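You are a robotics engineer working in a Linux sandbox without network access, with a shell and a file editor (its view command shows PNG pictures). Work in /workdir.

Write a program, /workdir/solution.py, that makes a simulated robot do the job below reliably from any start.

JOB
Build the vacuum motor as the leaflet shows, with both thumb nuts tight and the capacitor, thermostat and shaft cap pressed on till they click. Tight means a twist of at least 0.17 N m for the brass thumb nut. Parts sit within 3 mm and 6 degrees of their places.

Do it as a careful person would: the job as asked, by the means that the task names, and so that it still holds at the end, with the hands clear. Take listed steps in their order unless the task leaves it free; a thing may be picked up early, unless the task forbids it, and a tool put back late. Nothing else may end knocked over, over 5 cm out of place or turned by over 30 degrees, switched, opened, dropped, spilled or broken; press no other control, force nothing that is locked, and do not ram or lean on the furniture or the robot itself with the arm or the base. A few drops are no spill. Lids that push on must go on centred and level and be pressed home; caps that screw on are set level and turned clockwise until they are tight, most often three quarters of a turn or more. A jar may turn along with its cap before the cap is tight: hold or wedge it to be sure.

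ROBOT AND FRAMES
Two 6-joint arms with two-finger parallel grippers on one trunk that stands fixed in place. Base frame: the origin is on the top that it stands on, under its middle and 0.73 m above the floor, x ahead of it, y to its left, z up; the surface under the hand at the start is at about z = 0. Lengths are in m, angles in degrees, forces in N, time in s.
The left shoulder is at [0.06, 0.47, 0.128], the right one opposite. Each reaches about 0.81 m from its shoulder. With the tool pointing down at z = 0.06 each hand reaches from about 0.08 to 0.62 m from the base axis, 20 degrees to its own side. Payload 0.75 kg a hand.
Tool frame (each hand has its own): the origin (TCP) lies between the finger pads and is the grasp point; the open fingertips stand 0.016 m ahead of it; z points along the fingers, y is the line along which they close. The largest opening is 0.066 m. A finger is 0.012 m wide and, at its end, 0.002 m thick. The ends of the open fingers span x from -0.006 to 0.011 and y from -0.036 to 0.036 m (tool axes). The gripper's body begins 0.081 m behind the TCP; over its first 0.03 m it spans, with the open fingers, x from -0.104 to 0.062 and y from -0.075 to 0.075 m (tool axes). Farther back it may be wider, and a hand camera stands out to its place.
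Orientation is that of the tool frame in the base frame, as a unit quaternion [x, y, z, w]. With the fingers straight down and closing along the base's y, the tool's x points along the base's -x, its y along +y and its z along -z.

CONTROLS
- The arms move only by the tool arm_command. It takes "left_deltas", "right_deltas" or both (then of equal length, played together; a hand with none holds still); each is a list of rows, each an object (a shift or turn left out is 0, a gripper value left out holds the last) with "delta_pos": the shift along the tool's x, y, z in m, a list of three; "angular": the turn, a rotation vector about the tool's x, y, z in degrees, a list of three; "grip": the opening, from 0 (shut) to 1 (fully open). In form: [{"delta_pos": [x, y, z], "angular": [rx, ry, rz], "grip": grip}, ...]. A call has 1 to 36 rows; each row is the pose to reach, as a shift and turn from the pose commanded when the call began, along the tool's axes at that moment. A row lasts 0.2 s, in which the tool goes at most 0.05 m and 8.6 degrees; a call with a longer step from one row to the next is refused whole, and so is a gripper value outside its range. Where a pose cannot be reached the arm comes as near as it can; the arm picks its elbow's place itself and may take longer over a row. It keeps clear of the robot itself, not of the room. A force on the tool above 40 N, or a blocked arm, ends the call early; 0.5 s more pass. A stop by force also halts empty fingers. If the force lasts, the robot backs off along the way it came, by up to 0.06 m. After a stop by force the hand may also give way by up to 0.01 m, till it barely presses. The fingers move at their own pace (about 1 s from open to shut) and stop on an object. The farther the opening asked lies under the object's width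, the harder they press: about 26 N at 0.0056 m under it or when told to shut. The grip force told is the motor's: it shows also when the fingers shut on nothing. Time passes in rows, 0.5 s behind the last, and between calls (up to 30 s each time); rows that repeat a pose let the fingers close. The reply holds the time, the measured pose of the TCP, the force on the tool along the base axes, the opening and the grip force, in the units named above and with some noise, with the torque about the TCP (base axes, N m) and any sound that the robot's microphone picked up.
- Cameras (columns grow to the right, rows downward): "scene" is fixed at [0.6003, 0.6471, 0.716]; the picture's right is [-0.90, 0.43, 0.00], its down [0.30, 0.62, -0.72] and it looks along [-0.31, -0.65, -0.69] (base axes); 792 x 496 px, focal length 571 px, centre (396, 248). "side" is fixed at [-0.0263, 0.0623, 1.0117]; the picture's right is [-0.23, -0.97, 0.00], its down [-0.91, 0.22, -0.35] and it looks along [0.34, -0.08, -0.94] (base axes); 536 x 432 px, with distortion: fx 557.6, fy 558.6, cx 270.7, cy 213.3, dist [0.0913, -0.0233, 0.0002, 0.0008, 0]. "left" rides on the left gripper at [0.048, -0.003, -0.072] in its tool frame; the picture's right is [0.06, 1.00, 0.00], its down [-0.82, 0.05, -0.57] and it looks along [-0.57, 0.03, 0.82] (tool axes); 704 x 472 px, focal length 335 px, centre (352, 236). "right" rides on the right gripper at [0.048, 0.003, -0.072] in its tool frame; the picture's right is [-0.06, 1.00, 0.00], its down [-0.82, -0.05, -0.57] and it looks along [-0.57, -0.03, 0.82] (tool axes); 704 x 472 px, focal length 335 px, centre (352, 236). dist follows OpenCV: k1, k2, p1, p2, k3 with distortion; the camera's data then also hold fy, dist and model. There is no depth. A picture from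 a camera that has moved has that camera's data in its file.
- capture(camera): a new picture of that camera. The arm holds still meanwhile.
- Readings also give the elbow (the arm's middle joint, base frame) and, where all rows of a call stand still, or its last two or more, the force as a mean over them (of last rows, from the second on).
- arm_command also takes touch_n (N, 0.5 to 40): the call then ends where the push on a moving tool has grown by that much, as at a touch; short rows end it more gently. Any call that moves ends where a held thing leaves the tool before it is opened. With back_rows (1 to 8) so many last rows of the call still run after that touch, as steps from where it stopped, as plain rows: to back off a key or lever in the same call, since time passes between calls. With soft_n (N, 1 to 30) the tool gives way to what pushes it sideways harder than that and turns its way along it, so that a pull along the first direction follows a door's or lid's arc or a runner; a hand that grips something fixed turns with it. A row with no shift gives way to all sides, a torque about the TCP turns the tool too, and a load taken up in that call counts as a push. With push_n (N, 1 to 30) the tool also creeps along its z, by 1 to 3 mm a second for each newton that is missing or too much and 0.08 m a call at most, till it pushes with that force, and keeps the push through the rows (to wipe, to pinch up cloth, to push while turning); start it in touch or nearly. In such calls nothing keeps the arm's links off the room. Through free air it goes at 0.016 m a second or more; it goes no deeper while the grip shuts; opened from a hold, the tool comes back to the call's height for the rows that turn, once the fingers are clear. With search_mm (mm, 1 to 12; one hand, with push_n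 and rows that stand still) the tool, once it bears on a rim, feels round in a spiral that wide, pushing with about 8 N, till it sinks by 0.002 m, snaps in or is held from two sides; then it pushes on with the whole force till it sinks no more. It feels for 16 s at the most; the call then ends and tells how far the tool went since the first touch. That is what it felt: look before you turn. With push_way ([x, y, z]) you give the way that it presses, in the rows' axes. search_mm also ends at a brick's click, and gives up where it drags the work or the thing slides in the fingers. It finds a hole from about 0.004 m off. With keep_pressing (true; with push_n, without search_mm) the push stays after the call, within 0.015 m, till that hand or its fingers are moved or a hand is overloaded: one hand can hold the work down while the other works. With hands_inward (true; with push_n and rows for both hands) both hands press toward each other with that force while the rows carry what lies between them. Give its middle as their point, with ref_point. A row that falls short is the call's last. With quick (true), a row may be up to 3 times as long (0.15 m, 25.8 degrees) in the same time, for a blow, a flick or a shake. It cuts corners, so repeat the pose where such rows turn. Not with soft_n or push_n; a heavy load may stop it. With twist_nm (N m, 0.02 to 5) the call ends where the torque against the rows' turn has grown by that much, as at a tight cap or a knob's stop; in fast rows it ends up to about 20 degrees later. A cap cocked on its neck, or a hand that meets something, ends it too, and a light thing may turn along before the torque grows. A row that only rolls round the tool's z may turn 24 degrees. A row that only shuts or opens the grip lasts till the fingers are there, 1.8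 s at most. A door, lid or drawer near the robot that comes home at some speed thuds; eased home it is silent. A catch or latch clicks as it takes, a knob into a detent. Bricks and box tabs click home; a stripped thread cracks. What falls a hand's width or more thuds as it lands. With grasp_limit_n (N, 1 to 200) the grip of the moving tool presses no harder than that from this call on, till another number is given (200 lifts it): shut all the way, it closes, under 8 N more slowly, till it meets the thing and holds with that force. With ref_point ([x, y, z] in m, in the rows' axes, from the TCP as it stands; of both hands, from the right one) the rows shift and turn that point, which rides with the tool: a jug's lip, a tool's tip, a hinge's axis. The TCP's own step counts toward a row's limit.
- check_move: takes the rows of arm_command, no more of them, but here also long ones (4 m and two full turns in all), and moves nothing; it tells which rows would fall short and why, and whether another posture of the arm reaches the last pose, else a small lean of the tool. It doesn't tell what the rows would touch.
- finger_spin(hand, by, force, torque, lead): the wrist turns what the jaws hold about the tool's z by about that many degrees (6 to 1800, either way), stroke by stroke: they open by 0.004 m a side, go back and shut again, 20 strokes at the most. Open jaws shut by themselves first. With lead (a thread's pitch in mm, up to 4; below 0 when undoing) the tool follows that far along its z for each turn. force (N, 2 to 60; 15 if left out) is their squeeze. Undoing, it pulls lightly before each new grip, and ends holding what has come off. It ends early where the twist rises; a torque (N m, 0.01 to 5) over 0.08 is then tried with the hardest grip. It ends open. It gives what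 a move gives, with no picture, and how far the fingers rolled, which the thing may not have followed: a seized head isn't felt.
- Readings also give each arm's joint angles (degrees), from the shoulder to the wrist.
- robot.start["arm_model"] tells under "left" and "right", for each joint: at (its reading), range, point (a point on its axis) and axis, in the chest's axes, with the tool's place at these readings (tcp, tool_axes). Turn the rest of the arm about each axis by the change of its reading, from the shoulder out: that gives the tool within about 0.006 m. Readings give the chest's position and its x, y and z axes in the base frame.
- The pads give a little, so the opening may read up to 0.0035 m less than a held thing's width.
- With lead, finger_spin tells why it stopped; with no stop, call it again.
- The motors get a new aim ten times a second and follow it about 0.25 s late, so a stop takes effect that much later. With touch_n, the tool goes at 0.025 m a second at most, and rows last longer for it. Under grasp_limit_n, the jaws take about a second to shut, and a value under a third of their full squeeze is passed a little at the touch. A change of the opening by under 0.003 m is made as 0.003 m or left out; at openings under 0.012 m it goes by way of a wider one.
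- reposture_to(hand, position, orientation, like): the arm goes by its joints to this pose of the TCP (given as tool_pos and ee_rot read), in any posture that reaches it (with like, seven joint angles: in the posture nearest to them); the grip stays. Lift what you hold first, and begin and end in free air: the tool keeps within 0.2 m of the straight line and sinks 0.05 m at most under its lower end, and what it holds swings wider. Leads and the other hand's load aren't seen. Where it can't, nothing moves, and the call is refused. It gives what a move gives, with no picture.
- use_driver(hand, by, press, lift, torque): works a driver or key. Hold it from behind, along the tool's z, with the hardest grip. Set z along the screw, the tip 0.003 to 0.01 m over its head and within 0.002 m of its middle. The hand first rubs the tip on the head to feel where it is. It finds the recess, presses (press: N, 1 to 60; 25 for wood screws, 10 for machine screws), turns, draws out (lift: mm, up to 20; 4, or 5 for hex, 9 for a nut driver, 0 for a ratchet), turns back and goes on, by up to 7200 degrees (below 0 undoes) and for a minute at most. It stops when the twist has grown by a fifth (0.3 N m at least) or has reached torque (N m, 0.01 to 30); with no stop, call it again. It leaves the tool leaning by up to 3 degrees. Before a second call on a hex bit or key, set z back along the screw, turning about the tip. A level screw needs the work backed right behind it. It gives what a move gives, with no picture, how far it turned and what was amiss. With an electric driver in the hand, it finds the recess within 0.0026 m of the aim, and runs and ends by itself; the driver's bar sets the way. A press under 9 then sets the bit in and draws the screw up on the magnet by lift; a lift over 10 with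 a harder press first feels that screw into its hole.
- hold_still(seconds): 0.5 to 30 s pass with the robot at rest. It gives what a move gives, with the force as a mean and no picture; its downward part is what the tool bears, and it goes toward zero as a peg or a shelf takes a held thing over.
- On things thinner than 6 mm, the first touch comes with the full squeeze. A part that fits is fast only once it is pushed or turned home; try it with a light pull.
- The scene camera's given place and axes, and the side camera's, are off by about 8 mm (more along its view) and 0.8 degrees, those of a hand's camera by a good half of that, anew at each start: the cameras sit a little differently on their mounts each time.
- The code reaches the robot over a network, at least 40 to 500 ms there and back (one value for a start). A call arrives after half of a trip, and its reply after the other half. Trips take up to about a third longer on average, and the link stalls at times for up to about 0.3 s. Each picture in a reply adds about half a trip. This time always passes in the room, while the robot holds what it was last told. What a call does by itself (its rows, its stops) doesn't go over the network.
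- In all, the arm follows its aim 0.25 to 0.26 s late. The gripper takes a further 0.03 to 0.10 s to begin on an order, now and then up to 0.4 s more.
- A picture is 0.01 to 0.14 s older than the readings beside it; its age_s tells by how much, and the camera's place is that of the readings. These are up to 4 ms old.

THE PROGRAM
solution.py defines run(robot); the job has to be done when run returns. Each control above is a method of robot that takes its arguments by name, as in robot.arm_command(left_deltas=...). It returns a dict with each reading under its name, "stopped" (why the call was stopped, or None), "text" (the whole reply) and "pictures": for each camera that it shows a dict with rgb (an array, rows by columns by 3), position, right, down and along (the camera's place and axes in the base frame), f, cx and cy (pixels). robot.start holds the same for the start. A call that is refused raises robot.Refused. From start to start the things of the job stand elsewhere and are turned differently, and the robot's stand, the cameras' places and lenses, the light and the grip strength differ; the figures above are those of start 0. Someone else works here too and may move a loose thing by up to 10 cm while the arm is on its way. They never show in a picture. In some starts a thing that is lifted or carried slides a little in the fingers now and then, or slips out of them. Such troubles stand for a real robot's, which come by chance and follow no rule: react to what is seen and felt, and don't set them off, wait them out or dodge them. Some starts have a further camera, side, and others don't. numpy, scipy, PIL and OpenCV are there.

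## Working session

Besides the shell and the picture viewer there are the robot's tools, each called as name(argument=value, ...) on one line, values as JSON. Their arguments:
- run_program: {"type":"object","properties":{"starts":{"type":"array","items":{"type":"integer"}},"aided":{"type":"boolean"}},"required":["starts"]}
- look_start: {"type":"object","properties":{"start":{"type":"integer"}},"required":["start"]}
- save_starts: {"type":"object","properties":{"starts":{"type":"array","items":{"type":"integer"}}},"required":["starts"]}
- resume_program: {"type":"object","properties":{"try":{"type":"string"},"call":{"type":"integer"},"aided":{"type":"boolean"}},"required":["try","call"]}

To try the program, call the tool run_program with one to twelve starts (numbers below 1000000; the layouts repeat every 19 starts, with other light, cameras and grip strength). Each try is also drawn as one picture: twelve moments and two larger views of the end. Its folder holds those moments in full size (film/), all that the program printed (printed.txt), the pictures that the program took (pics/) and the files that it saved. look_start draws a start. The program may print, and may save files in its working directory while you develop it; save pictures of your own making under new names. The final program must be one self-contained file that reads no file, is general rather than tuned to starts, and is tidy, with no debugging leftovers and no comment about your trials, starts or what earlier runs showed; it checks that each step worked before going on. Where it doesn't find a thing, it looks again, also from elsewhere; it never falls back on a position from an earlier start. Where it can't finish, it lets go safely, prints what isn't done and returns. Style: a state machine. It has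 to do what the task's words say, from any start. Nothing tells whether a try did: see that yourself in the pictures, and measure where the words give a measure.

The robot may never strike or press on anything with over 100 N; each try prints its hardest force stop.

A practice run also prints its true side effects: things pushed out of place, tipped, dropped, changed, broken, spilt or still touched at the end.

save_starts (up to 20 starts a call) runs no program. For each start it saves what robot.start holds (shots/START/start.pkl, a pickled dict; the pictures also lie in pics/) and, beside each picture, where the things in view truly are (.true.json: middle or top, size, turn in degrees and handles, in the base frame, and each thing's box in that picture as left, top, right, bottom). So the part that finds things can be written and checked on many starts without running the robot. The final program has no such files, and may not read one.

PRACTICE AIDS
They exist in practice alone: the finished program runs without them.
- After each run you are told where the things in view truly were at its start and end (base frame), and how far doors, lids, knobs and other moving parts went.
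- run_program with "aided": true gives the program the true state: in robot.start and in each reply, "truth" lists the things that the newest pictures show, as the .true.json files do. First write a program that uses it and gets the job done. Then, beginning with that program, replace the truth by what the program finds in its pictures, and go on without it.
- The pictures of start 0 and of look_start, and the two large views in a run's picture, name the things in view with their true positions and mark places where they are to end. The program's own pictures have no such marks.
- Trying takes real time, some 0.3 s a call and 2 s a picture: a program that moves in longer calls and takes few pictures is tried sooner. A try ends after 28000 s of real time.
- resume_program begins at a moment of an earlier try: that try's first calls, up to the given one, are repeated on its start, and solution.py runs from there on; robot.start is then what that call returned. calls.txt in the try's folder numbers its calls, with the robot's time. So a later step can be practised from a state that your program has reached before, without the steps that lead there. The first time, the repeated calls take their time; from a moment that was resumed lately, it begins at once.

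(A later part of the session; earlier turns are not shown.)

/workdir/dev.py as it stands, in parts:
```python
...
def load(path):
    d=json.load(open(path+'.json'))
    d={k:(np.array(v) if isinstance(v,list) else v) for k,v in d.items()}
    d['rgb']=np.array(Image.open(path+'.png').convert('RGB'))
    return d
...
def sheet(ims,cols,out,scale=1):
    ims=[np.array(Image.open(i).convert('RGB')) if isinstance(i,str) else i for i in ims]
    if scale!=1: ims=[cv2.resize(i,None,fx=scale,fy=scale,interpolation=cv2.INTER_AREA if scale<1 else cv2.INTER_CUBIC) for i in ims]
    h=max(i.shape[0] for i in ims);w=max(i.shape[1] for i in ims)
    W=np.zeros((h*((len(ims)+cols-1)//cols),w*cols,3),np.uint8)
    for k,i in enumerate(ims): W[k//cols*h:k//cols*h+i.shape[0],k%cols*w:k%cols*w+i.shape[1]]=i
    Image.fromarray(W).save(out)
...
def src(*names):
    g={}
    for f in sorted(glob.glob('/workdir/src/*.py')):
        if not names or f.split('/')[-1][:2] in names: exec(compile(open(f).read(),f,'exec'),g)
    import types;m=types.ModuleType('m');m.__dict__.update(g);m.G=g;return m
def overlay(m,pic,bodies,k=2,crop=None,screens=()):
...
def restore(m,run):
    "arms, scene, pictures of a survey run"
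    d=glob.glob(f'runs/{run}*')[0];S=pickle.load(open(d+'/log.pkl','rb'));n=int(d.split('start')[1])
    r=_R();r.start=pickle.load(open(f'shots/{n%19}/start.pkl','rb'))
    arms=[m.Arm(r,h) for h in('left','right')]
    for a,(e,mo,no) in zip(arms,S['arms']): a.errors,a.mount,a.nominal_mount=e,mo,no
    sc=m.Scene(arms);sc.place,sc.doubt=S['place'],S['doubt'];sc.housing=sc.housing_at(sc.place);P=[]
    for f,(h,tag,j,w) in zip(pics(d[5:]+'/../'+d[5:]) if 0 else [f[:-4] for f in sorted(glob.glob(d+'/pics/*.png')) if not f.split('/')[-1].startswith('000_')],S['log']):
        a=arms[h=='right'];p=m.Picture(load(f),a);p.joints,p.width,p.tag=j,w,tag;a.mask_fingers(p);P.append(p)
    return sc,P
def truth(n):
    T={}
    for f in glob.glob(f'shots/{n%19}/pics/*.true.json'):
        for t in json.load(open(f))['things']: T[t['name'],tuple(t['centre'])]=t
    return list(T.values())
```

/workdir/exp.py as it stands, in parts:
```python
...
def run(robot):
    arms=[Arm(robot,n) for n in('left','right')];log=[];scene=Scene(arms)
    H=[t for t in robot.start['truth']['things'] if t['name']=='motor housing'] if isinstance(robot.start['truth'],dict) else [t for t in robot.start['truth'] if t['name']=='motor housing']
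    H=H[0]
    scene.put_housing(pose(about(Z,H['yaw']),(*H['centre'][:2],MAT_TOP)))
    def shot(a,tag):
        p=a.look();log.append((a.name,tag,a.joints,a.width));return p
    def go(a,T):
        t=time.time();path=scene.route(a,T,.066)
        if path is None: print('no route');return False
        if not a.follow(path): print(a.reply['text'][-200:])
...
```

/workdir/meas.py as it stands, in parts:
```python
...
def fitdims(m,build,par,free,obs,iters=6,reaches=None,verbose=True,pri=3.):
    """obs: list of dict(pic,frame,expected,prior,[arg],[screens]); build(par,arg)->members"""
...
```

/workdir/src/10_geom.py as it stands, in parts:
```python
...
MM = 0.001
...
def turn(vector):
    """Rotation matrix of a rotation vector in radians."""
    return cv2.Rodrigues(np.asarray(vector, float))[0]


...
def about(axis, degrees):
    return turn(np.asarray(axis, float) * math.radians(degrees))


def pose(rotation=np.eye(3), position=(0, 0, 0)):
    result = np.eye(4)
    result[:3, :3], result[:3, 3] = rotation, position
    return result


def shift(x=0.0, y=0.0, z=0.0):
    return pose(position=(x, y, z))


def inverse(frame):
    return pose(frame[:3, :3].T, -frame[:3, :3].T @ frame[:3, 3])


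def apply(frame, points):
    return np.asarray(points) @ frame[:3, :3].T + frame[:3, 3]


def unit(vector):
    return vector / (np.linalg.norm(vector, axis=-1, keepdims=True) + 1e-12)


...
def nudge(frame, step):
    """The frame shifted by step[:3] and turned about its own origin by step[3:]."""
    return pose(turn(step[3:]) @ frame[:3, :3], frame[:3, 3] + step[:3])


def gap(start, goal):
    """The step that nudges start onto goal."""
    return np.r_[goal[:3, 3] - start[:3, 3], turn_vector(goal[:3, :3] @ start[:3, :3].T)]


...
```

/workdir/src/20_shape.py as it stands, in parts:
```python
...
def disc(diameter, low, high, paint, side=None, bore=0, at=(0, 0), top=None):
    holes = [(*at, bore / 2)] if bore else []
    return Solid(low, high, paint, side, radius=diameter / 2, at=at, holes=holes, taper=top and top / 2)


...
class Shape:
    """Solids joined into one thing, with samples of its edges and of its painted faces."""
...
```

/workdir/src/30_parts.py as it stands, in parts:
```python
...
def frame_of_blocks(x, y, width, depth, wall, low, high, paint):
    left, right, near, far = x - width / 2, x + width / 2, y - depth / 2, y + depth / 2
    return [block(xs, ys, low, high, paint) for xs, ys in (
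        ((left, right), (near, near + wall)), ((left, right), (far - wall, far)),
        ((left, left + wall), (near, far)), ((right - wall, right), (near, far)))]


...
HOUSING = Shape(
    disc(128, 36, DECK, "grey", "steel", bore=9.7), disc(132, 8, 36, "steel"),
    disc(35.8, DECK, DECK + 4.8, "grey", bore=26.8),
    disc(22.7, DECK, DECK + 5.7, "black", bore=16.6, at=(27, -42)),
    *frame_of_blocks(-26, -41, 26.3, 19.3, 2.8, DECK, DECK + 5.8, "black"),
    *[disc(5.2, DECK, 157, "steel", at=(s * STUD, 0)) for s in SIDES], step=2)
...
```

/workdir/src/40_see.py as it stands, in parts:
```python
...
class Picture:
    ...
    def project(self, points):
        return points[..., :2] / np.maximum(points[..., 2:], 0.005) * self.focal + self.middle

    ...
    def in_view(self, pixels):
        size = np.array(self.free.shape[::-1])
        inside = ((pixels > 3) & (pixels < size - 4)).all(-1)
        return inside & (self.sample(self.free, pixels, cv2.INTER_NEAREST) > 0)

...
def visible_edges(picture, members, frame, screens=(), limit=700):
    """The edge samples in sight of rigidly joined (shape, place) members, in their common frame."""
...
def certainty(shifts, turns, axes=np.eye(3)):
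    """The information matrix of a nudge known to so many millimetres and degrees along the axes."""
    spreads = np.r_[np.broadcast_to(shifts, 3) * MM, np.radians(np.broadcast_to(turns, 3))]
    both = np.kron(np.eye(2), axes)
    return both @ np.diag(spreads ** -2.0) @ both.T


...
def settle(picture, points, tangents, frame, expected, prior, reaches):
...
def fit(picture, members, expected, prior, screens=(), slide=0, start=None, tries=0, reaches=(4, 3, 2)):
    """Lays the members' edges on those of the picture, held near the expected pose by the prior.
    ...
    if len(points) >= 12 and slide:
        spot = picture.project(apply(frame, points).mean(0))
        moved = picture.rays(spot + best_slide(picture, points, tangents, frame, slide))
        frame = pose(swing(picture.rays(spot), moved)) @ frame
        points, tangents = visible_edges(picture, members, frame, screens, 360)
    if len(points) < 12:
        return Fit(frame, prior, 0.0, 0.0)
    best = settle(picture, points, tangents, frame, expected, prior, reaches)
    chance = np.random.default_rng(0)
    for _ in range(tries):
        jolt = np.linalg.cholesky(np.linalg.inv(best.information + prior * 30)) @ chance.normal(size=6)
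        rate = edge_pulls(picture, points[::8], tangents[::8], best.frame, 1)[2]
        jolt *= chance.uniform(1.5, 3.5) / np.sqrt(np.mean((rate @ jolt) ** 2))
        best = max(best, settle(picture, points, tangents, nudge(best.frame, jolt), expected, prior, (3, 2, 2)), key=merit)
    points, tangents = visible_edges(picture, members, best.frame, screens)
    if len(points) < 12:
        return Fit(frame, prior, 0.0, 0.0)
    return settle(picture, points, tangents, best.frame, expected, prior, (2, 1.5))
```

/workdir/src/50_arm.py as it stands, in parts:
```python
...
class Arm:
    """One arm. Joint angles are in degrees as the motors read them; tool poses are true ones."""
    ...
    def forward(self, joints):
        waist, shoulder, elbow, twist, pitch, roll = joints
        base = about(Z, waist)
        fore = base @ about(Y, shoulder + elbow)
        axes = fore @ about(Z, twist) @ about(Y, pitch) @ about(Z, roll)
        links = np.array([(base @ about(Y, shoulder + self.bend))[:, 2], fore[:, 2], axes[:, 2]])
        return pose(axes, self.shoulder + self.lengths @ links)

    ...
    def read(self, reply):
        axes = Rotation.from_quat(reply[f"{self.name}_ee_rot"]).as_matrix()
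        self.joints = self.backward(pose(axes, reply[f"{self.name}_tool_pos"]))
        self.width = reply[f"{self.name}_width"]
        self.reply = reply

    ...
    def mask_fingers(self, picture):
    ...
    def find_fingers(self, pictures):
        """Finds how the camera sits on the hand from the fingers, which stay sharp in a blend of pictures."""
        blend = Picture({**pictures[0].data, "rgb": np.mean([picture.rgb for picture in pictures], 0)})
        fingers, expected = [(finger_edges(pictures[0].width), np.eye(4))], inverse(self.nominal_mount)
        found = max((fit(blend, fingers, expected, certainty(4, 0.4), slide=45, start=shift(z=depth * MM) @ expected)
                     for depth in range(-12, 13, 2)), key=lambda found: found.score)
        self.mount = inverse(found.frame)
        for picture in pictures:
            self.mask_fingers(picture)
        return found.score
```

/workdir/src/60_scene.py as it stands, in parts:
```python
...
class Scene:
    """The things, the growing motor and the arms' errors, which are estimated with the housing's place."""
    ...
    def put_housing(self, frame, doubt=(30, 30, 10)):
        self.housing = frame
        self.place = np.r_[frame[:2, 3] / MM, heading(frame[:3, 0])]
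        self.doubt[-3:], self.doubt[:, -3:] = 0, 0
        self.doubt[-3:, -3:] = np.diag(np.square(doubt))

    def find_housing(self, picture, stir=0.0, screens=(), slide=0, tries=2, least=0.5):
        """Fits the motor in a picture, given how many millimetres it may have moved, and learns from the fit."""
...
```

View /workdir/v/a.png

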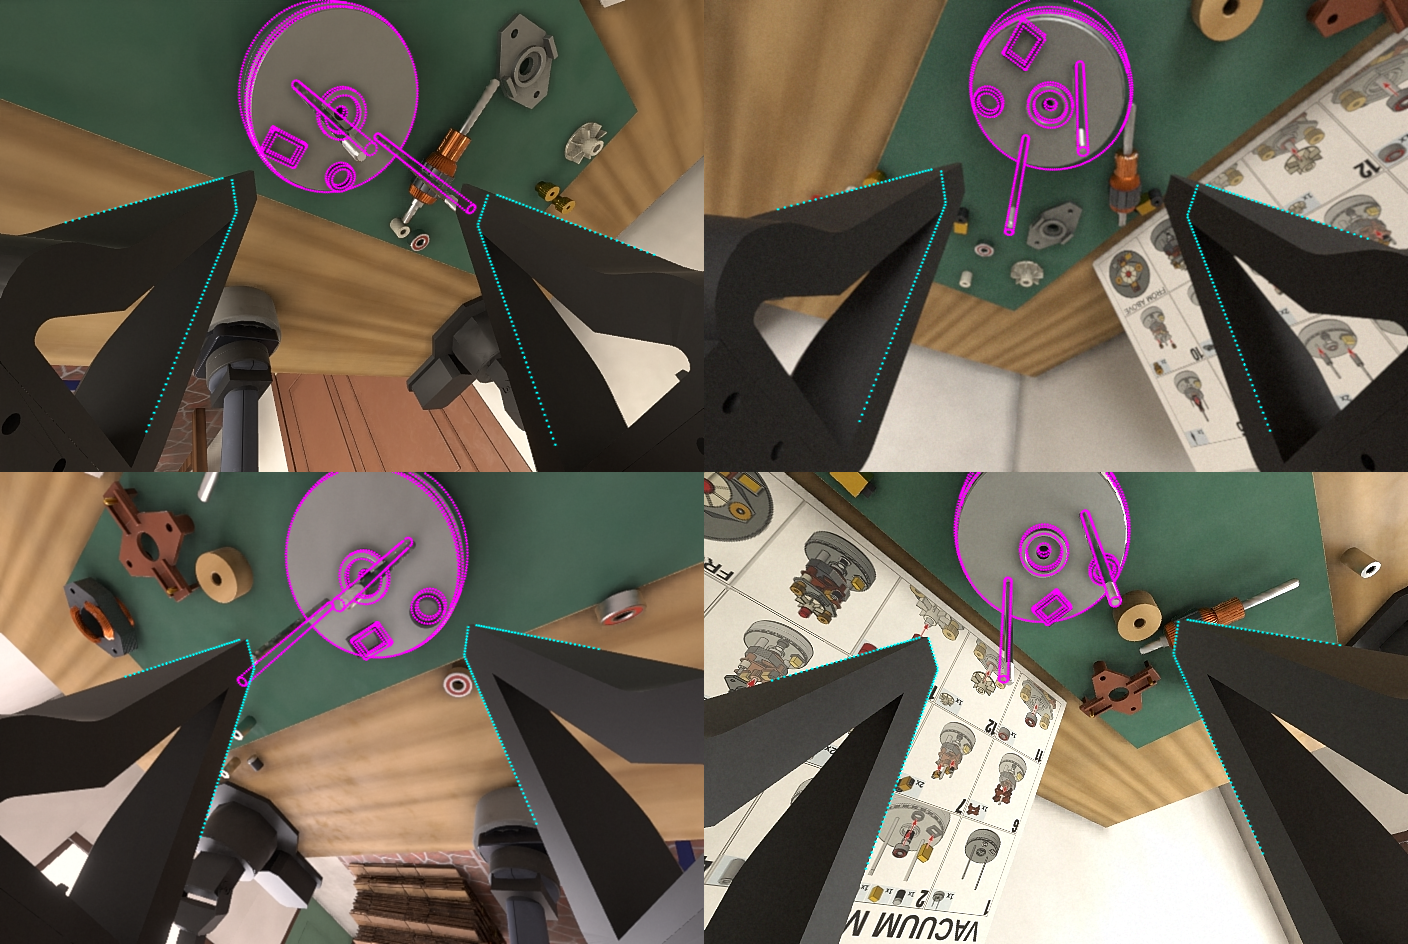

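```bash
cd /workdir && python3 - <<'E'
from dev import *
m=src()
for n in(0,7,18,12):
    d=pickle.load(open(f'shots/{n}/start.pkl','rb'))
    print(n,d['left_width'],d['right_width'],d['arm_model']['left']['tcp'],d['left_tool_pos'],d['left_joint angles'])
    r=type('R',(),{})();r.start=d
    for h in('left','right'):
        a=m.Arm(r,h);print('  ',a.lengths,a.bend,a.shoulder,a.joints, np.round(np.array(d['arm_model'][h]['tool_axes']),3).tolist())
sc,P=restore(m,'008_start7');print([p.width for p in P])
print(open('runs/008_start7/calls.txt').read()[:900])
E
python3 -c "
from dev import *
sheet(['shots/7/pics/000_left.png','shots/7/pics/000_right.png','shots/18/pics/000_left.png','shots/7/pics/000_scene.png'],2,'v/a.png',.8)"
```

```text
0 0.0659 0.0659 [0.3481, 0.0561, 0.1106] [0.348, 0.0563, 0.2386] [55.2, 36.6, 0.0, 32.9, 0.0, 111.5, 54.8]
   [0.3059 0.3    0.1997] 11.225270288460433 [0.06  0.47  0.128] [-55.1895  36.3881  33.3062   0.0905 111.2257 -54.8136] [[-1.0, 0.005, 0.009], [0.005, 1.0, 0.014], [-0.009, 0.014, -1.0]]
   [0.3059 0.3    0.1997] 11.23833449166301 [ 0.06  -0.47   0.128] [ 20.6353 -10.1647  98.7899  -0.2279  92.0723  20.5138] [[-1.0, -0.002, 0.011], [-0.002, 1.0, -0.007], [-0.011, -0.007, -1.0]]
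7 0.066 0.066 [0.3507, 0.0428, 0.1134] [0.3507, 0.0427, 0.2415] [55.8, 45.3, 0.0, 16.0, 0.0, 119.1, 55.5]
   [0.3059 0.3    0.1997] 11.22314754052121 [0.06  0.47  0.128] [-55.7736  45.6746  15.1734   0.0054 119.5651 -55.5418] [[-1.0, 0.004, 0.003], [0.004, 1.0, 0.006], [-0.003, 0.006, -1.0]]
   [0.3059 0.3001 0.1998] 11.227345168387515 [ 0.06  -0.47   0.128] [ 22.9924  -9.9241  86.8851  -0.0328 103.5504  22.9849] [[-1.0, 0.0, 0.009], [0.0, 1.0, -0.006], [-0.009, -0.006, -1.0]]
18 0.0661 0.0661 [0.3342, 0.1135, 0.1426] [0.3342, 0.1136, 0.2705] [52.4, 21.5, 0.0, 52.0, 0.0, 107.4, 52.1]
   [0.3059 0.3    0.1997] 11.217056280902021 [0.06  0.47  0.128] [-52.4835  21.4362  52.1698   0.1337 107.309  -52.1009] [[-1.0, 0.004, 0.01], [0.004, 1.0, 0.013], [-0.01, 0.013, -1.0]]
   [0.3059 0.3001 0.1997] 11.211184797242922 [ 0.06  -0.47   0.128] [ 50.5386  10.83    63.5189  -0.0122 106.3848  50.306 ] [[-1.0, -0.004, 0.01], [-0.004, 1.0, -0.011], [-0.009, -0.011, -1.0]]
12 0.0661 0.0661 [0.2882, 0.006, 0.1093] [0.2882, 0.0059, 0.2376] [63.8, 47.3, 0.0, 12.9, 0.0, 121.0, 63.5]
   [0.3058 0.3    0.1997] 11.237044594075515 [0.06  0.47  0.128] [-63.8345  48.0716  11.237    0.055  121.8189 -63.4622] [[-1.0, 0.005, 0.009], [0.005, 1.0, 0.018], [-0.009, 0.018, -1.0]]
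   [0.3059 0.3    0.1997] 11.221954918200439 [ 0.06  -0.47   0.128] [ 36.6645  -8.6911  81.3936   0.0684 107.9625  36.4561] [[-1.0, -0.004, 0.011], [-0.004, 1.0, -0.006], [-0.011, -0.006, -1.0]]
[0.066, 0.066, 0.066, 0.066, 0.066, 0.066, 0.066, 0.066, 0.066, 0.066, 0.066, 0.066, 0.066, 0.066, 0.066, 0.066, 0.066, 0.066, 0.066, 0.066, 0.066, 0.066, 0.066, 0.066, 0.066, 0.066, 0.066, 0.066, 0.066, 0.066]
1 3.2 s arm_command
2 7.3 s arm_command
3 8.7 s arm_command
4 8.8 s capture
5 10.7 s arm_command
6 10.7 s capture
7 12.8 s arm_command
8 12.8 s capture
9 14.9 s arm_command
10 14.9 s capture
11 16.6 s arm_command
12 16.7 s capture
13 18.4 s arm_command
14 18.4 s capture
15 20.5 s arm_command
16 20.5 s capture
17 22.4 s arm_command
18 22.4 s capture
19 26.4 s arm_command
20 26.5 s capture
21 30.1 s arm_command
22 30.2 s capture
23 35.0 s arm_command
24 35.1 s capture
25 37.9 s arm_command
26 37.9 s capture
27 40.8 s arm_command
28 40.8 s capture
29 45.9 s arm_command
30 45.9 s capture
31 48.9 s arm_command
32 49.0 s capture
33 52.8 s arm_command
34 54.1 s arm_command
35 54.2 s capture
36 56.0 s arm_command
37 56.1 s capture
38 58.2 s arm_command
39 58.2 s capture
40 60.3 s arm_command
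41 60.4 s capture
42 62.0 s arm_command
43 62.1 s capture
44 63.7 s arm_command
45 63.8 s capture
46 65.9
```

View /workdir/v/a.png

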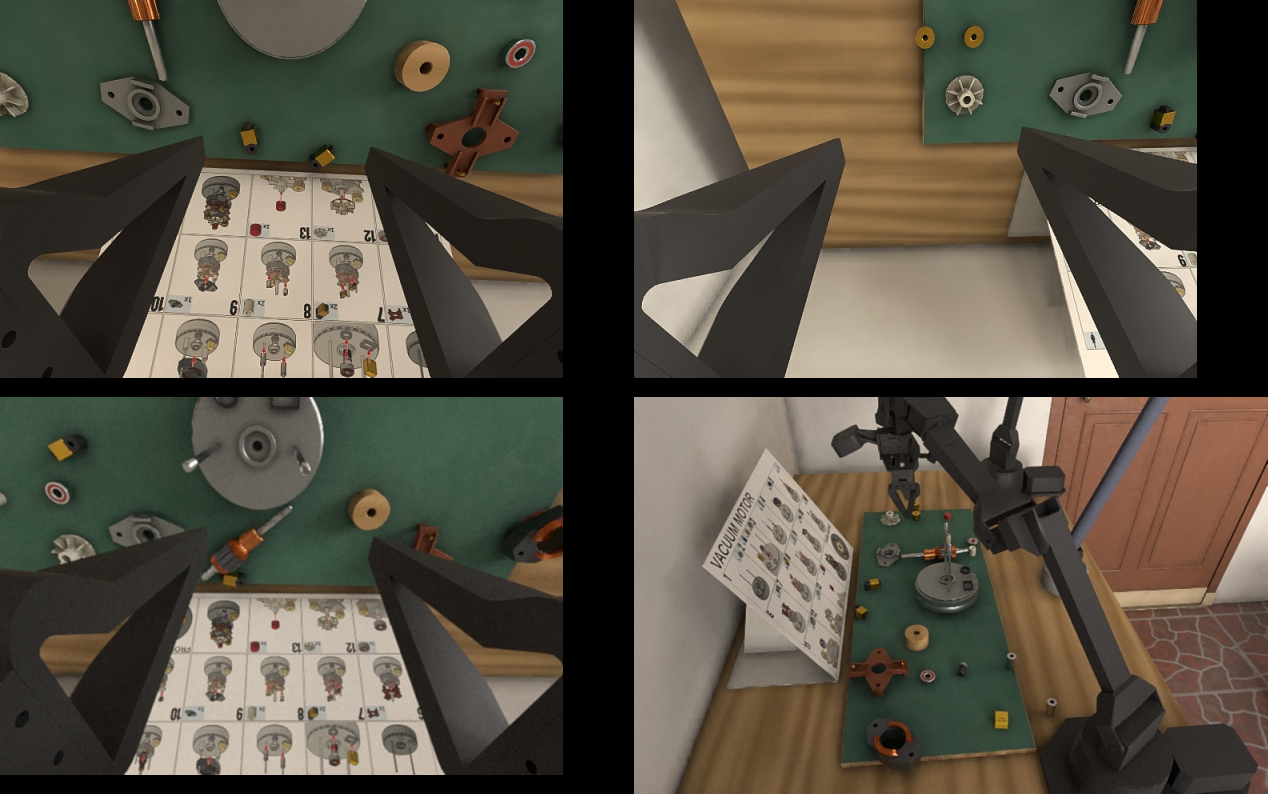

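```bash
cd /workdir && python3 - <<'E'
from dev import *
m=src();out=[]
for run,i in(('008_start10',26),('008_start10',29),('009_start11',11),('009_start11',29)):
    sc,P=restore(m,run);p=P[i]
    f=m.fit(p,sc.built,m.inverse(p.camera)@sc.housing,m.certainty(1,.4))
    k=3.4 if i in(26,11) else 2.4
    out.append(overlay(m,p,[(sc.built,f.frame)],k,crop=640))
    uv=p.project(m.apply(f.frame,m.visible_edges(p,sc.built,f.frame)[0]));c=(uv.min(0)+uv.max(0))/2*k
    im=cv2.resize(p.rgb,None,fx=k,fy=k,interpolation=cv2.INTER_CUBIC);x0=int(np.clip(c[0]-320,0,im.shape[1]-640));y0=int(np.clip(c[1]-320,0,im.shape[0]-640));out.append(im[y0:y0+640,x0:x0+640])
sheet([out[i] for i in(1,3,5,0,2,4)],3,'v/a.png')
E
```

```text
(no output)
```

View /workdir/v/a.png

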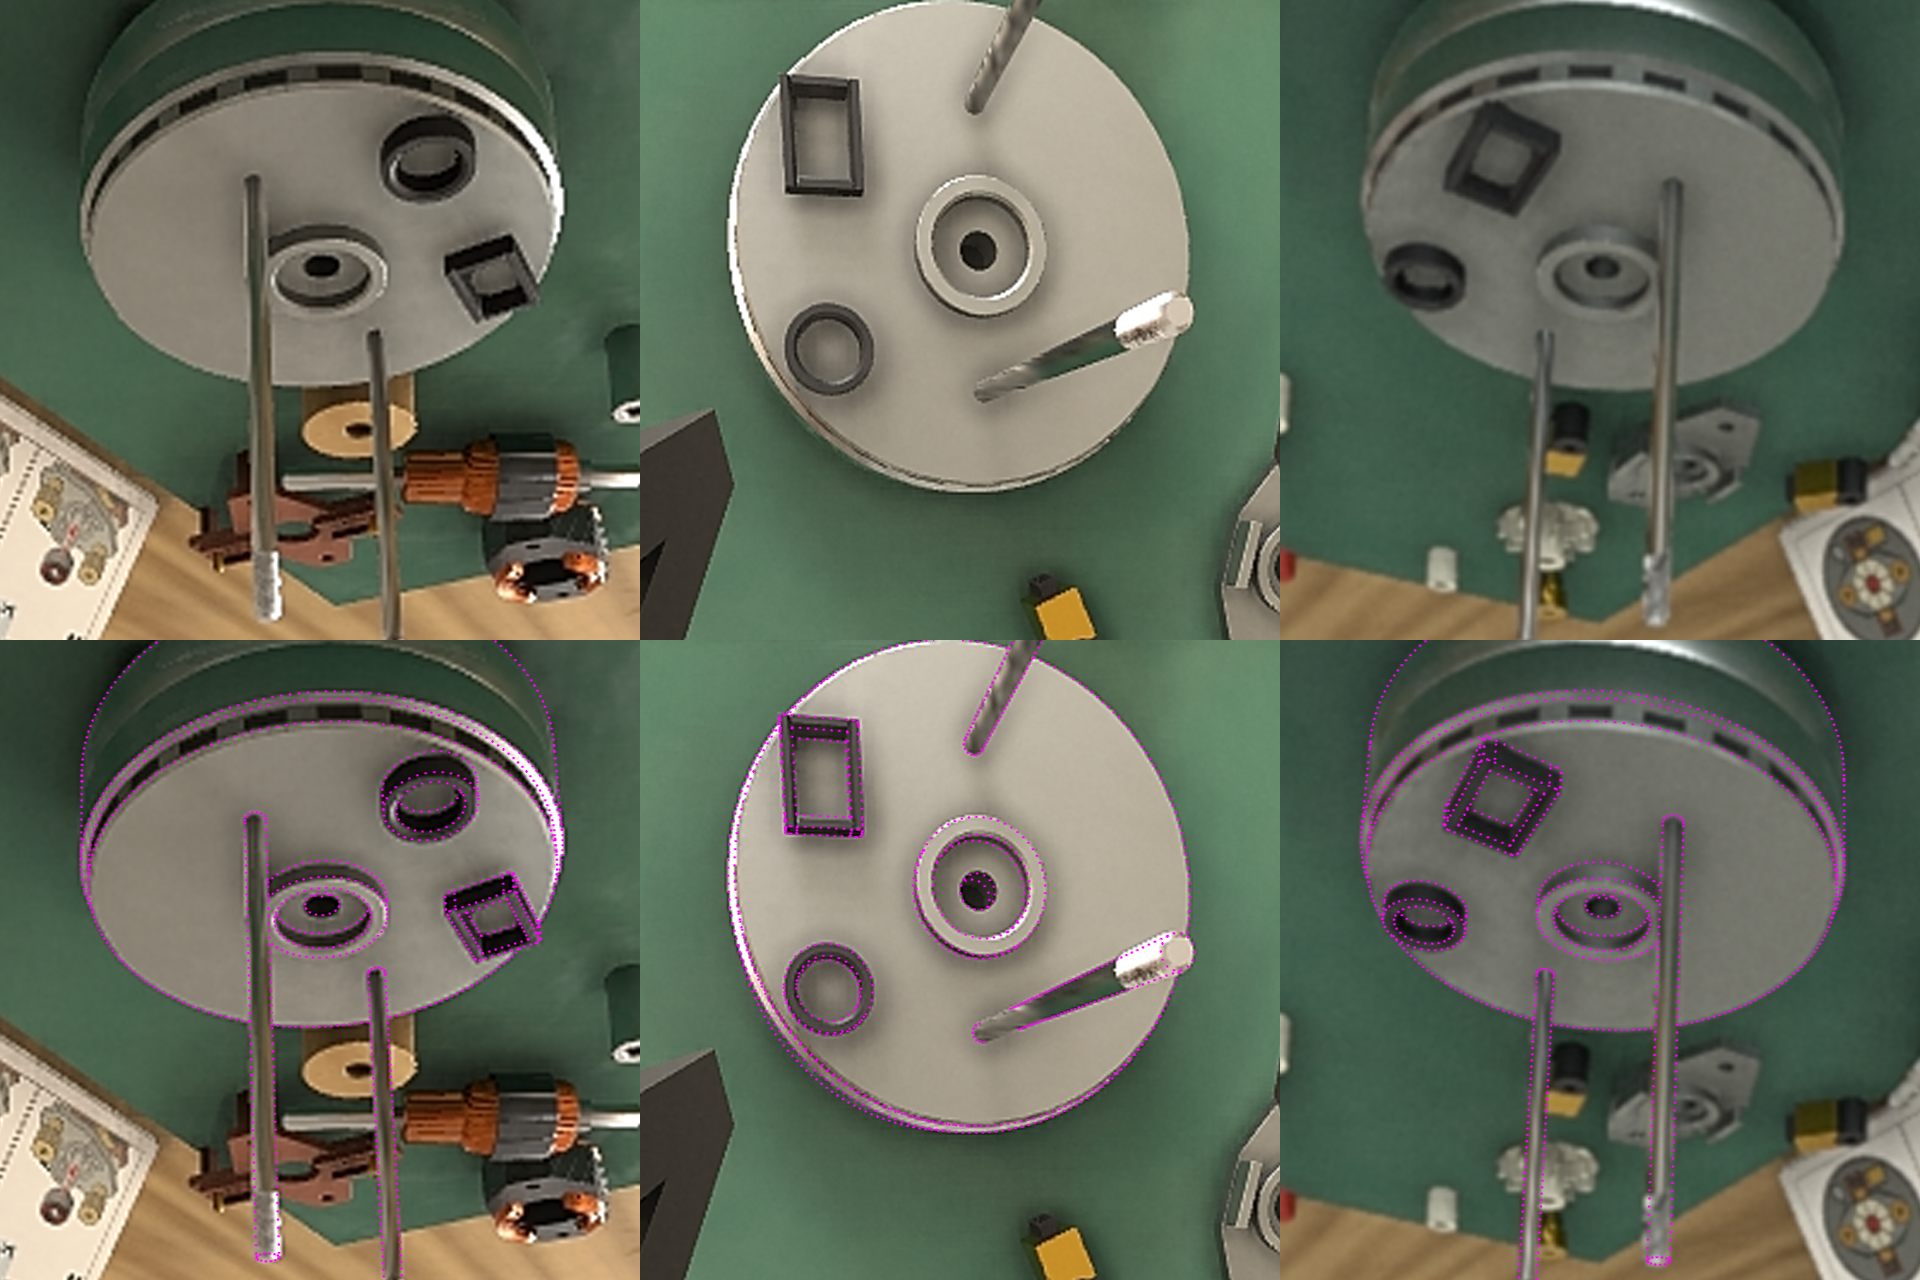

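```bash
cd /workdir && python3 - <<'E'
p='/workdir/src/40_see.py';s=open(p).read()
old=s[s.index('    chance = np.random.default_rng(0)'):s.index('    points, tangents = visible_edges(picture, members, best.frame, screens)\n')]
new='''    chance = np.random.default_rng(0)
    for attempt in range(tries):
        middle = apply(best.frame, np.median(points, 0))
        aside = np.eye(3) - np.outer(unit(middle), unit(middle))
        pinned = np.c_[aside, np.cross(middle - best.frame[:3, 3], aside).T] / (0.7 * MM)
        leeway = np.linalg.inv(prior + pinned.T @ pinned)
        jolt = np.linalg.cholesky(leeway) @ chance.normal(size=6) * (1.0, 0.5, 0.25)[attempt % 3]
        best = max(best, settle(picture, points, tangents, nudge(best.frame, jolt), expected, prior, reaches), key=merit)
'''
s=s.replace(old,new);open(p,'w').write(s)
p='/workdir/src/50_arm.py';s=open(p).read()
s=s.replace('certainty(4, 0.4), slide=45','certainty((5, 5, 10), 0.4), slide=45').replace('range(-12, 13, 2)','range(-21, 25, 3)')
open(p,'w').write(s)
E
cat > t8.py <<'E'
from dev import *
import sys,time
m=src()
def runof(n): return f'007_start{n}' if n<2 else f'008_start{n}' if n<11 else f'009_start{n}'
if __name__=='__main__':
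  for n in map(int,sys.argv[1:]):
    sc0,P=restore(m,runof(n));H=[t for t in truth(n) if t['name']=='motor housing'][0];t0=time.time()
    sc=m.Scene(sc0.arms);fs=[]
    for a in sc.arms:
        a.errors=a.errors*0;fs.append(a.find_fingers([p for p in P if p.arm is a and p.tag=='survey']))
        for p in P:
            if p.arm is a: a.mask_fingers(p)
    rng=np.random.default_rng(n)
    sc.put_housing(m.pose(m.about(m.Z,H['yaw']+rng.normal()*3),(*(H['centre'][:2]+rng.normal(size=2)*.008),m.MAT_TOP)))
    C=[p for p in P if p.tag=='cal'];r=[]
    for k,p in enumerate(C):
        first=k==0 or p.arm is not C[k-1].arm
        f=sc.find_housing(p,slide=60 if first else 25,tries=45 if first else 15);r.append(f and int(f.score*100))
    print(n,np.round(fs,2),*r,np.round(sc.place-[H['centre'][0]*1e3,H['centre'][1]*1e3,H['yaw']],1),int(time.time()-t0),flush=True)
    d=glob.glob(f'runs/{runof(n)}')[0];S=pickle.load(open(d+'/log.pkl','rb'))
    S.update(arms=[(a.errors,a.mount,a.nominal_mount) for a in sc.arms],place=sc.place,doubt=sc.doubt);pickle.dump(S,open(d+'/log.pkl','wb'))
E
sed -i "s|d=glob.glob(f'runs/{run}\*')\[0\];S|d=sorted(glob.glob(f'runs/{run}*'))[0];S|" dev.py
export OMP_NUM_THREADS=1 OPENBLAS_NUM_THREADS=1; python3 t8.py 0 1 2 3 4 5 6 7 8 9 > v/o1 & python3 t8.py 10 11 12 13 14 15 16 17 18 > v/o2; wait; cat v/o1 v/o2
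```

```text
0 [0.85 0.85] 74 71 71 70 74 70 76 71 71 67 69 72 65 74 [-2.  -1.9 -0.3] 4
1 [0.91 0.89] 73 71 74 68 72 73 75 78 78 76 78 77 75 79 [-2.5  1.2  0.5] 4
2 [0.89 0.9 ] 75 71 75 70 71 75 78 73 72 70 71 72 73 75 [-0.2 -1.  -0.1] 3
3 [0.91 0.91] 74 73 76 70 73 74 79 75 74 74 78 74 77 [2.2 2.8 0.1] 3
4 [0.9 0.9] 75 74 71 67 72 73 76 71 72 72 72 74 69 75 [ 4.   0.9 -0.2] 4
5 [0.89 0.9 ] 72 71 76 70 71 74 78 73 76 73 73 74 74 78 [3.1 1.1 0.4] 4
6 [0.89 0.91] 64 67 67 61 69 68 74 76 77 76 77 77 74 79 [-0.2  2.2  0.4] 4
7 [0.88 0.9 ] 77 74 77 70 74 75 80 79 76 78 76 77 75 79 [ 1.7 -0.3 -0.3] 3
8 [0.9  0.88] 76 74 77 71 74 76 77 66 65 69 67 69 69 74 [ 0.6 -1.2  0.3] 4
9 [0.9  0.91] 75 73 77 71 74 75 77 75 75 75 76 75 79 [1.8 3.6 0.5] 4
10 [0.91 0.92] 75 72 77 71 75 74 78 79 79 77 78 80 77 81 [-4.5  0.2  0.6] 4
11 [0.87 0.91] 74 73 74 70 72 74 78 78 77 76 75 77 75 80 [-0.9  1.1  0. ] 3
12 [0.9 0.9] 63 63 65 52 54 66 68 75 75 73 72 76 72 77 [-2.6 -1.3  1.7] 3
13 [0.87 0.89] 75 75 77 73 74 76 79 71 68 70 67 70 67 72 [ 3.9 -2.8 -0.2] 3
14 [0.9  0.91] 67 67 71 63 68 69 75 73 72 71 71 73 71 74 [ 0.5 -5.2 -0.4] 3
15 [0.9  0.92] 72 75 74 70 74 70 76 76 77 74 77 78 74 79 [ 6.2 -2.5  0.4] 4
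16 [0.91 0.91] 71 77 76 70 74 75 76 75 79 76 79 80 77 79 [11.1  2.5 -0.4] 5
17 [0.9 0.9] 74 75 75 68 73 75 76 72 70 68 69 75 70 75 [0.7 3.3 0.3] 4
18 [0.86 0.89] 72 69 74 66 70 70 75 70 71 69 66 73 70 74 [-3.1 -2.   0. ] 4
```

```bash
cd /workdir && cat > t9.py <<'E'
from t8 import *
SH={'ball bearing':m.BEARING,'short nylon spacer':m.NYLON,'field coil':m.COIL,'brush plate':m.PLATE,'end bracket':m.BRACKET,'brass thumb nut':m.NUT}
OBS={}
for n in range(19):
    sc,P=restore(m,runof(n));T=truth(n);H=[t for t in T if t['name']=='motor housing'][0]
    Hf=m.pose(m.about(m.Z,H['yaw']),(*H['centre'][:2],m.MAT_TOP))
    for p in P:
        C=p.camera;O=OBS.setdefault((n,p.arm.name),dict(mount=p.arm.mount,obs=[]))['obs'];ex=m.inverse(C)@sc.housing
        if p.in_view(p.project(m.apply(ex,m.HOUSING.cloud))).mean()>.75:
            pr=m.certainty(4,1.2);f=m.fit(p,sc.built,ex,pr,slide=8,tries=24)
            if f.score>.66: O.append(('H',p.joints,Hf,f.frame,f.information-.9*pr))
        if p.tag!='survey': continue
        for t in T:
            if t['name'] not in SH or t['tilt']>3: continue
            sh=SH[t['name']];F=m.pose(m.about(m.Z,t['yaw']),t['centre']);mem=[(sh,m.shift(*-sh.centre))];ex=m.inverse(C)@F
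            if not p.in_view(p.project(m.apply(ex@mem[0][1],sh.cloud))).mean()>.97: continue
            f=m.fit(p,mem,ex,m.certainty((8,8,.5),(.5,.5,5),C[:3,:3].T),slide=22)
            if f.score>.7: O.append(('P',p.joints,F,f.frame,None))
pickle.dump(OBS,open('obs.pkl','wb'))
E
export OMP_NUM_THREADS=1; python3 t9.py
cat > t10.py <<'E'
from t8 import *
from scipy.optimize import least_squares
OBS=pickle.load(open('obs.pkl','rb'));sc,_=restore(m,runof(0));A={a.name:a for a in sc.arms}
def torques(a,q):
    "gravity levers per joint of the hand's mass (in 0.3 m) and links"
    w,s,e,t,p,r=q;base=m.about(m.Z,w);fore=base@m.about(m.Y,s+e);tw=fore@m.about(m.Z,t);hp=tw@m.about(m.Y,p);ax=hp@m.about(m.Z,r)
    u=(base@m.about(m.Y,s+a.bend))[:,2];lev=lambda axis,v:np.cross(v,-m.Z)@axis
    return dict(su=lev(base[:,1],u),sf=lev(base[:,1],fore[:,2]),sh=lev(base[:,1],ax[:,2]),sx=lev(base[:,1],-ax[:,0]),th=lev(fore[:,2],ax[:,2]),tx=lev(fore[:,2],-ax[:,0]),ph=lev(tw[:,1],ax[:,2]),px=lev(tw[:,1],-ax[:,0]),rx=lev(ax[:,2],-ax[:,0]))
MODELS={'old':[(1,'su'),(1,'sf'),(2,'sf'),(4,'ph')],
'none':[],
'grav':[(1,'su'),(1,'sf'),(1,'sh'),(2,'sf'),(2,'sh'),(3,'th'),(3,'tx'),(4,'ph'),(4,'px'),(5,'rx')],
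'play':[(1,'su'),(1,'sf'),(1,'sh'),(2,'sf'),(2,'sh'),(3,'th'),(3,'tx'),(4,'ph'),(4,'px'),(5,'rx'),(3,'St'),(4,'Sp'),(5,'Sr')],
'gear':[(1,'su'),(1,'sf'),(2,'sf'),(4,'ph')]+[(j,f'q{j}') for j in range(6)],
'sin':[(1,'su'),(1,'sf'),(2,'sf'),(4,'ph')]+[(j,f'{c}{j}') for j in range(6) for c in 'nc'],
}
def feats(a,q):
    g=torques(a,q);g.update(St=np.tanh((g['th']+.12*g['tx'])/.03),Sp=np.tanh((g['ph']+.12*g['px'])/.03),Sr=np.tanh(g['rx']/.05))
    for j in range(6): g[f'q{j}']=(q[j]-[0,0,80,0,80,0][j])/57;g[f'n{j}']=np.sin(np.radians(q[j]));g[f'c{j}']=np.cos(np.radians(q[j]))
    return g
for name in sys.argv[1:]:
    M=MODELS[name];XS=[];RH=[];RP=[]
    for (n,h),D in OBS.items():
        a=A[h];G=[feats(a,o[1]) for o in D['obs']]
        def res(x,raw=False):
            r=[];rh=[];rp=[]
            for (k,q,F,f,I),g in zip(D['obs'],G):
                dq=x[:6].copy()
                for (j,key),v in zip(M,x[16:]): dq[j]+=v*g[key]
                C=a.forward(q+dq)@m.pose(m.turn(np.radians(x[9:12])),x[6:9]*.001)@D['mount']
                if k=='H':
                    F=m.nudge(F,np.r_[x[12:15]*.001,0,0,np.radians(x[15])])@m.shift(z=.05);d=m.gap(F,C@f@m.shift(z=.05))*np.repeat([1e3,57.3],3);rh.append(d);r+=list(d/[.5,.5,.7,.25,.25,.3])
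                else:
                    d=m.apply(m.inverse(C),F[:3,3]);d=(d[:2]/d[2]-f[:2,3]/f[2,3])*f[2,3]*1e3;rp.append(d);r+=list(d/1.)
            return (rh,rp) if raw else np.r_[r,x/np.r_[[3]*6,[2]*3,[.6]*3,.4,.4,2,.4,[1.5]*len(M)]]
        x=np.zeros(16+len(M))
        for it in range(3):
            r=res(x);J=np.array([(res(x+.01*e)-r)/.01 for e in np.eye(len(x))]).T if it<2 else J;w=1/(1+(r/3)**2) if it else np.ones(len(r));x-=np.linalg.solve(J.T@(J*w[:,None]),J.T@(w*r))
        XS.append(x);rh,rp=res(x,True);RH+=rh;RP+=rp
    XS=np.array(XS);mad=lambda r:np.round(1.48*np.median(abs(np.array(r)),0),2)
    print(name,mad(RH),mad(RP));print(' mean',np.round(XS.mean(0),2));print(' std ',np.round(XS.std(0),2),flush=True)
E
python3 t10.py none old grav > v/o1 & python3 t10.py play gear sin > v/o2; wait; cat v/o1 v/o2
```

```text
none [0.31 0.32 0.43 0.13 0.14 0.14] [0.8  0.58]
 mean [-0.09 -0.2   0.04  0.12 -0.16  0.34  1.12 -0.17  0.15 -0.02  0.18  0.01  0.05  0.02  1.44 -0.04]
 std  [0.74 0.53 0.61 2.15 1.39 2.05 0.69 0.49 0.56 0.19 0.1  0.07 0.38 0.51 0.72 0.38]
old [0.3  0.29 0.28 0.13 0.15 0.14] [0.75 0.54]
 mean [-0.09 -0.17  0.08  0.13 -0.17  0.34  1.09 -0.17  0.02 -0.02  0.18  0.01  0.05  0.06  1.49 -0.05  0.   -0.04 -0.02 -0.05]
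 std  [0.74 0.62 0.89 2.15 1.46 2.05 0.66 0.49 0.64 0.2  0.11 0.07 0.31 0.38 0.84 0.38 0.31 0.25 0.3  0.11]
grav [0.28 0.25 0.25 0.15 0.15 0.13] [0.68 0.51]
 mean [-0.09 -0.24  0.08  0.12 -0.16  0.33  0.63 -0.15  0.41 -0.03  0.05  0.01  0.04  0.03  1.48 -0.04  0.01 -0.03  0.09  0.   -0.17  0.15  0.14  0.16  0.12 -0.1 ]
 std  [0.75 0.65 0.85 2.16 1.5  2.05 0.65 0.5  0.87 0.2  0.24 0.07 0.29 0.25 0.74 0.37 0.33 0.23 0.23 0.26 0.29 0.22 0.26 0.38 0.29 0.34]
play [0.25 0.23 0.25 0.15 0.14 0.12] [0.66 0.48]
 mean [-0.09 -0.22  0.16  0.12 -0.29  0.32  0.61 -0.16  0.16 -0.03  0.06  0.01  0.01  0.03  1.39 -0.03 -0.02 -0.04  0.13  0.   -0.24  0.1   0.14  0.13  0.12  0.13 -0.    0.08 -0.08]
 std  [0.75 0.64 0.85 2.15 1.6  2.03 0.7  0.49 0.85 0.2  0.27 0.07 0.26 0.26 0.71 0.35 0.32 0.23 0.23 0.25 0.31 0.22 0.33 0.37 0.32 0.59 0.1  0.22 0.3 ]
gear [0.18 0.22 0.27 0.13 0.14 0.13] [0.51 0.49]
 mean [-0.12 -0.17  0.1   0.13 -0.19  0.32  1.08 -0.17  0.24 -0.02  0.17  0.01 -0.01  0.01  1.44 -0.04 -0.18 -0.04  0.03 -0.06  0.01  0.03 -0.15 -0.1  -0.11  0.02]
 std  [0.92 0.74 0.73 2.17 1.33 2.06 0.6  0.47 1.02 0.2  0.1  0.07 0.22 0.19 0.58 0.37 0.29 0.21 0.23 0.27 0.29 0.29 0.19 0.12 0.29 0.04]
sin [0.19 0.19 0.27 0.13 0.13 0.13] [0.49 0.46]
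 mean [-0.19  0.14  0.05  0.23 -0.21  0.31  1.08 -0.18  0.08 -0.03  0.17  0.01 -0.03  0.    1.44 -0.02 -0.11  0.02 -0.07 -0.04 -0.02  0.03 -0.03 -0.39  0.14  0.14 -0.08 -0.1  -0.01  0.08  0.07 -0.01]
 std  [1.   0.99 0.74 2.19 1.16 2.06 0.6  0.47 0.97 0.2  0.1  0.07 0.19 0.17 0.62 0.38 0.17 0.25 0.3  0.28 0.37 0.32 0.14 0.33 0.28 0.21 0.16 0.25 0.34 0.27 0.1  0.1 ]
```

```bash
cd /workdir && cat > t11.py <<'E'
from t8 import *
from meas import fitdims
obs=[]
for n in(1,3,7,9,10,11,15,16):
    sc,P=restore(m,runof(n))
    for p in [p for p in P if p.tag=='cal'][n%2::2]:
        ex=m.inverse(p.camera)@sc.housing@m.shift(z=-.002);obs.append(dict(pic=p,frame=ex,expected=ex,prior=m.certainty(2,.7)))
def build(q,arg):
    D=44
    return [(m.Shape(m.disc(q['d'],q['z1'],D,"grey","steel",bore=q['b']),m.disc(q['d2'],q['z0'],q['z1'],'steel'),m.disc(q['sd'],D,D+q['sh'],"grey",bore=q['sb']),
    m.disc(q['td'],D,D+q['th'],"black",bore=q['tb'],at=(q['tx'],q['ty'])),*m.frame_of_blocks(q['cx'],q['cy'],q['cw'],q['cd'],q['wall'],D,D+q['ch'],"black"),
    *[m.disc(q['ud'],D,q['u1'],"steel",at=(s*38,0)) for s in m.SIDES],*[m.disc(q['vd'],q['u1'],q['u2'],"steel",at=(s*38,0)) for s in m.SIDES],step=2),np.eye(4))]
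par=dict(d=128,z1=38,z0=35,d2=132,b=9.7,sd=35.8,sh=4.8,sb=26.8,td=22.7,th=5.7,tb=16.6,tx=27,ty=-42,cx=-26,cy=-41,cw=26.3,cd=19.3,wall=2.8,ch=5.8,ud=5,u1=145,vd=5.8,u2=159)
par=fitdims(m,build,par,list(par),obs,iters=6,reaches=[2,2,2,1.5,1.5,1.5])
E
python3 t11.py
```

```text
score 0.771 d=127.68(0.04) z1=37.63(0.04) z0=37.51(0.04) d2=132.16(0.05) b=9.57(0.07) sd=35.69(0.03) sh=4.55(0.04) sb=26.73(0.04) td=22.69(0.03) th=5.49(0.05) tb=16.46(0.04) tx=27.03(0.02) ty=-41.81(0.02) cx=-25.96(0.02) cy=-40.86(0.02) cw=26.33(0.04) cd=19.37(0.03) wall=2.72(0.02) ch=5.68(0.04) ud=5.15(0.02) u1=143.57(0.08) vd=6.08(0.03) u2=158.00(0.07)
```

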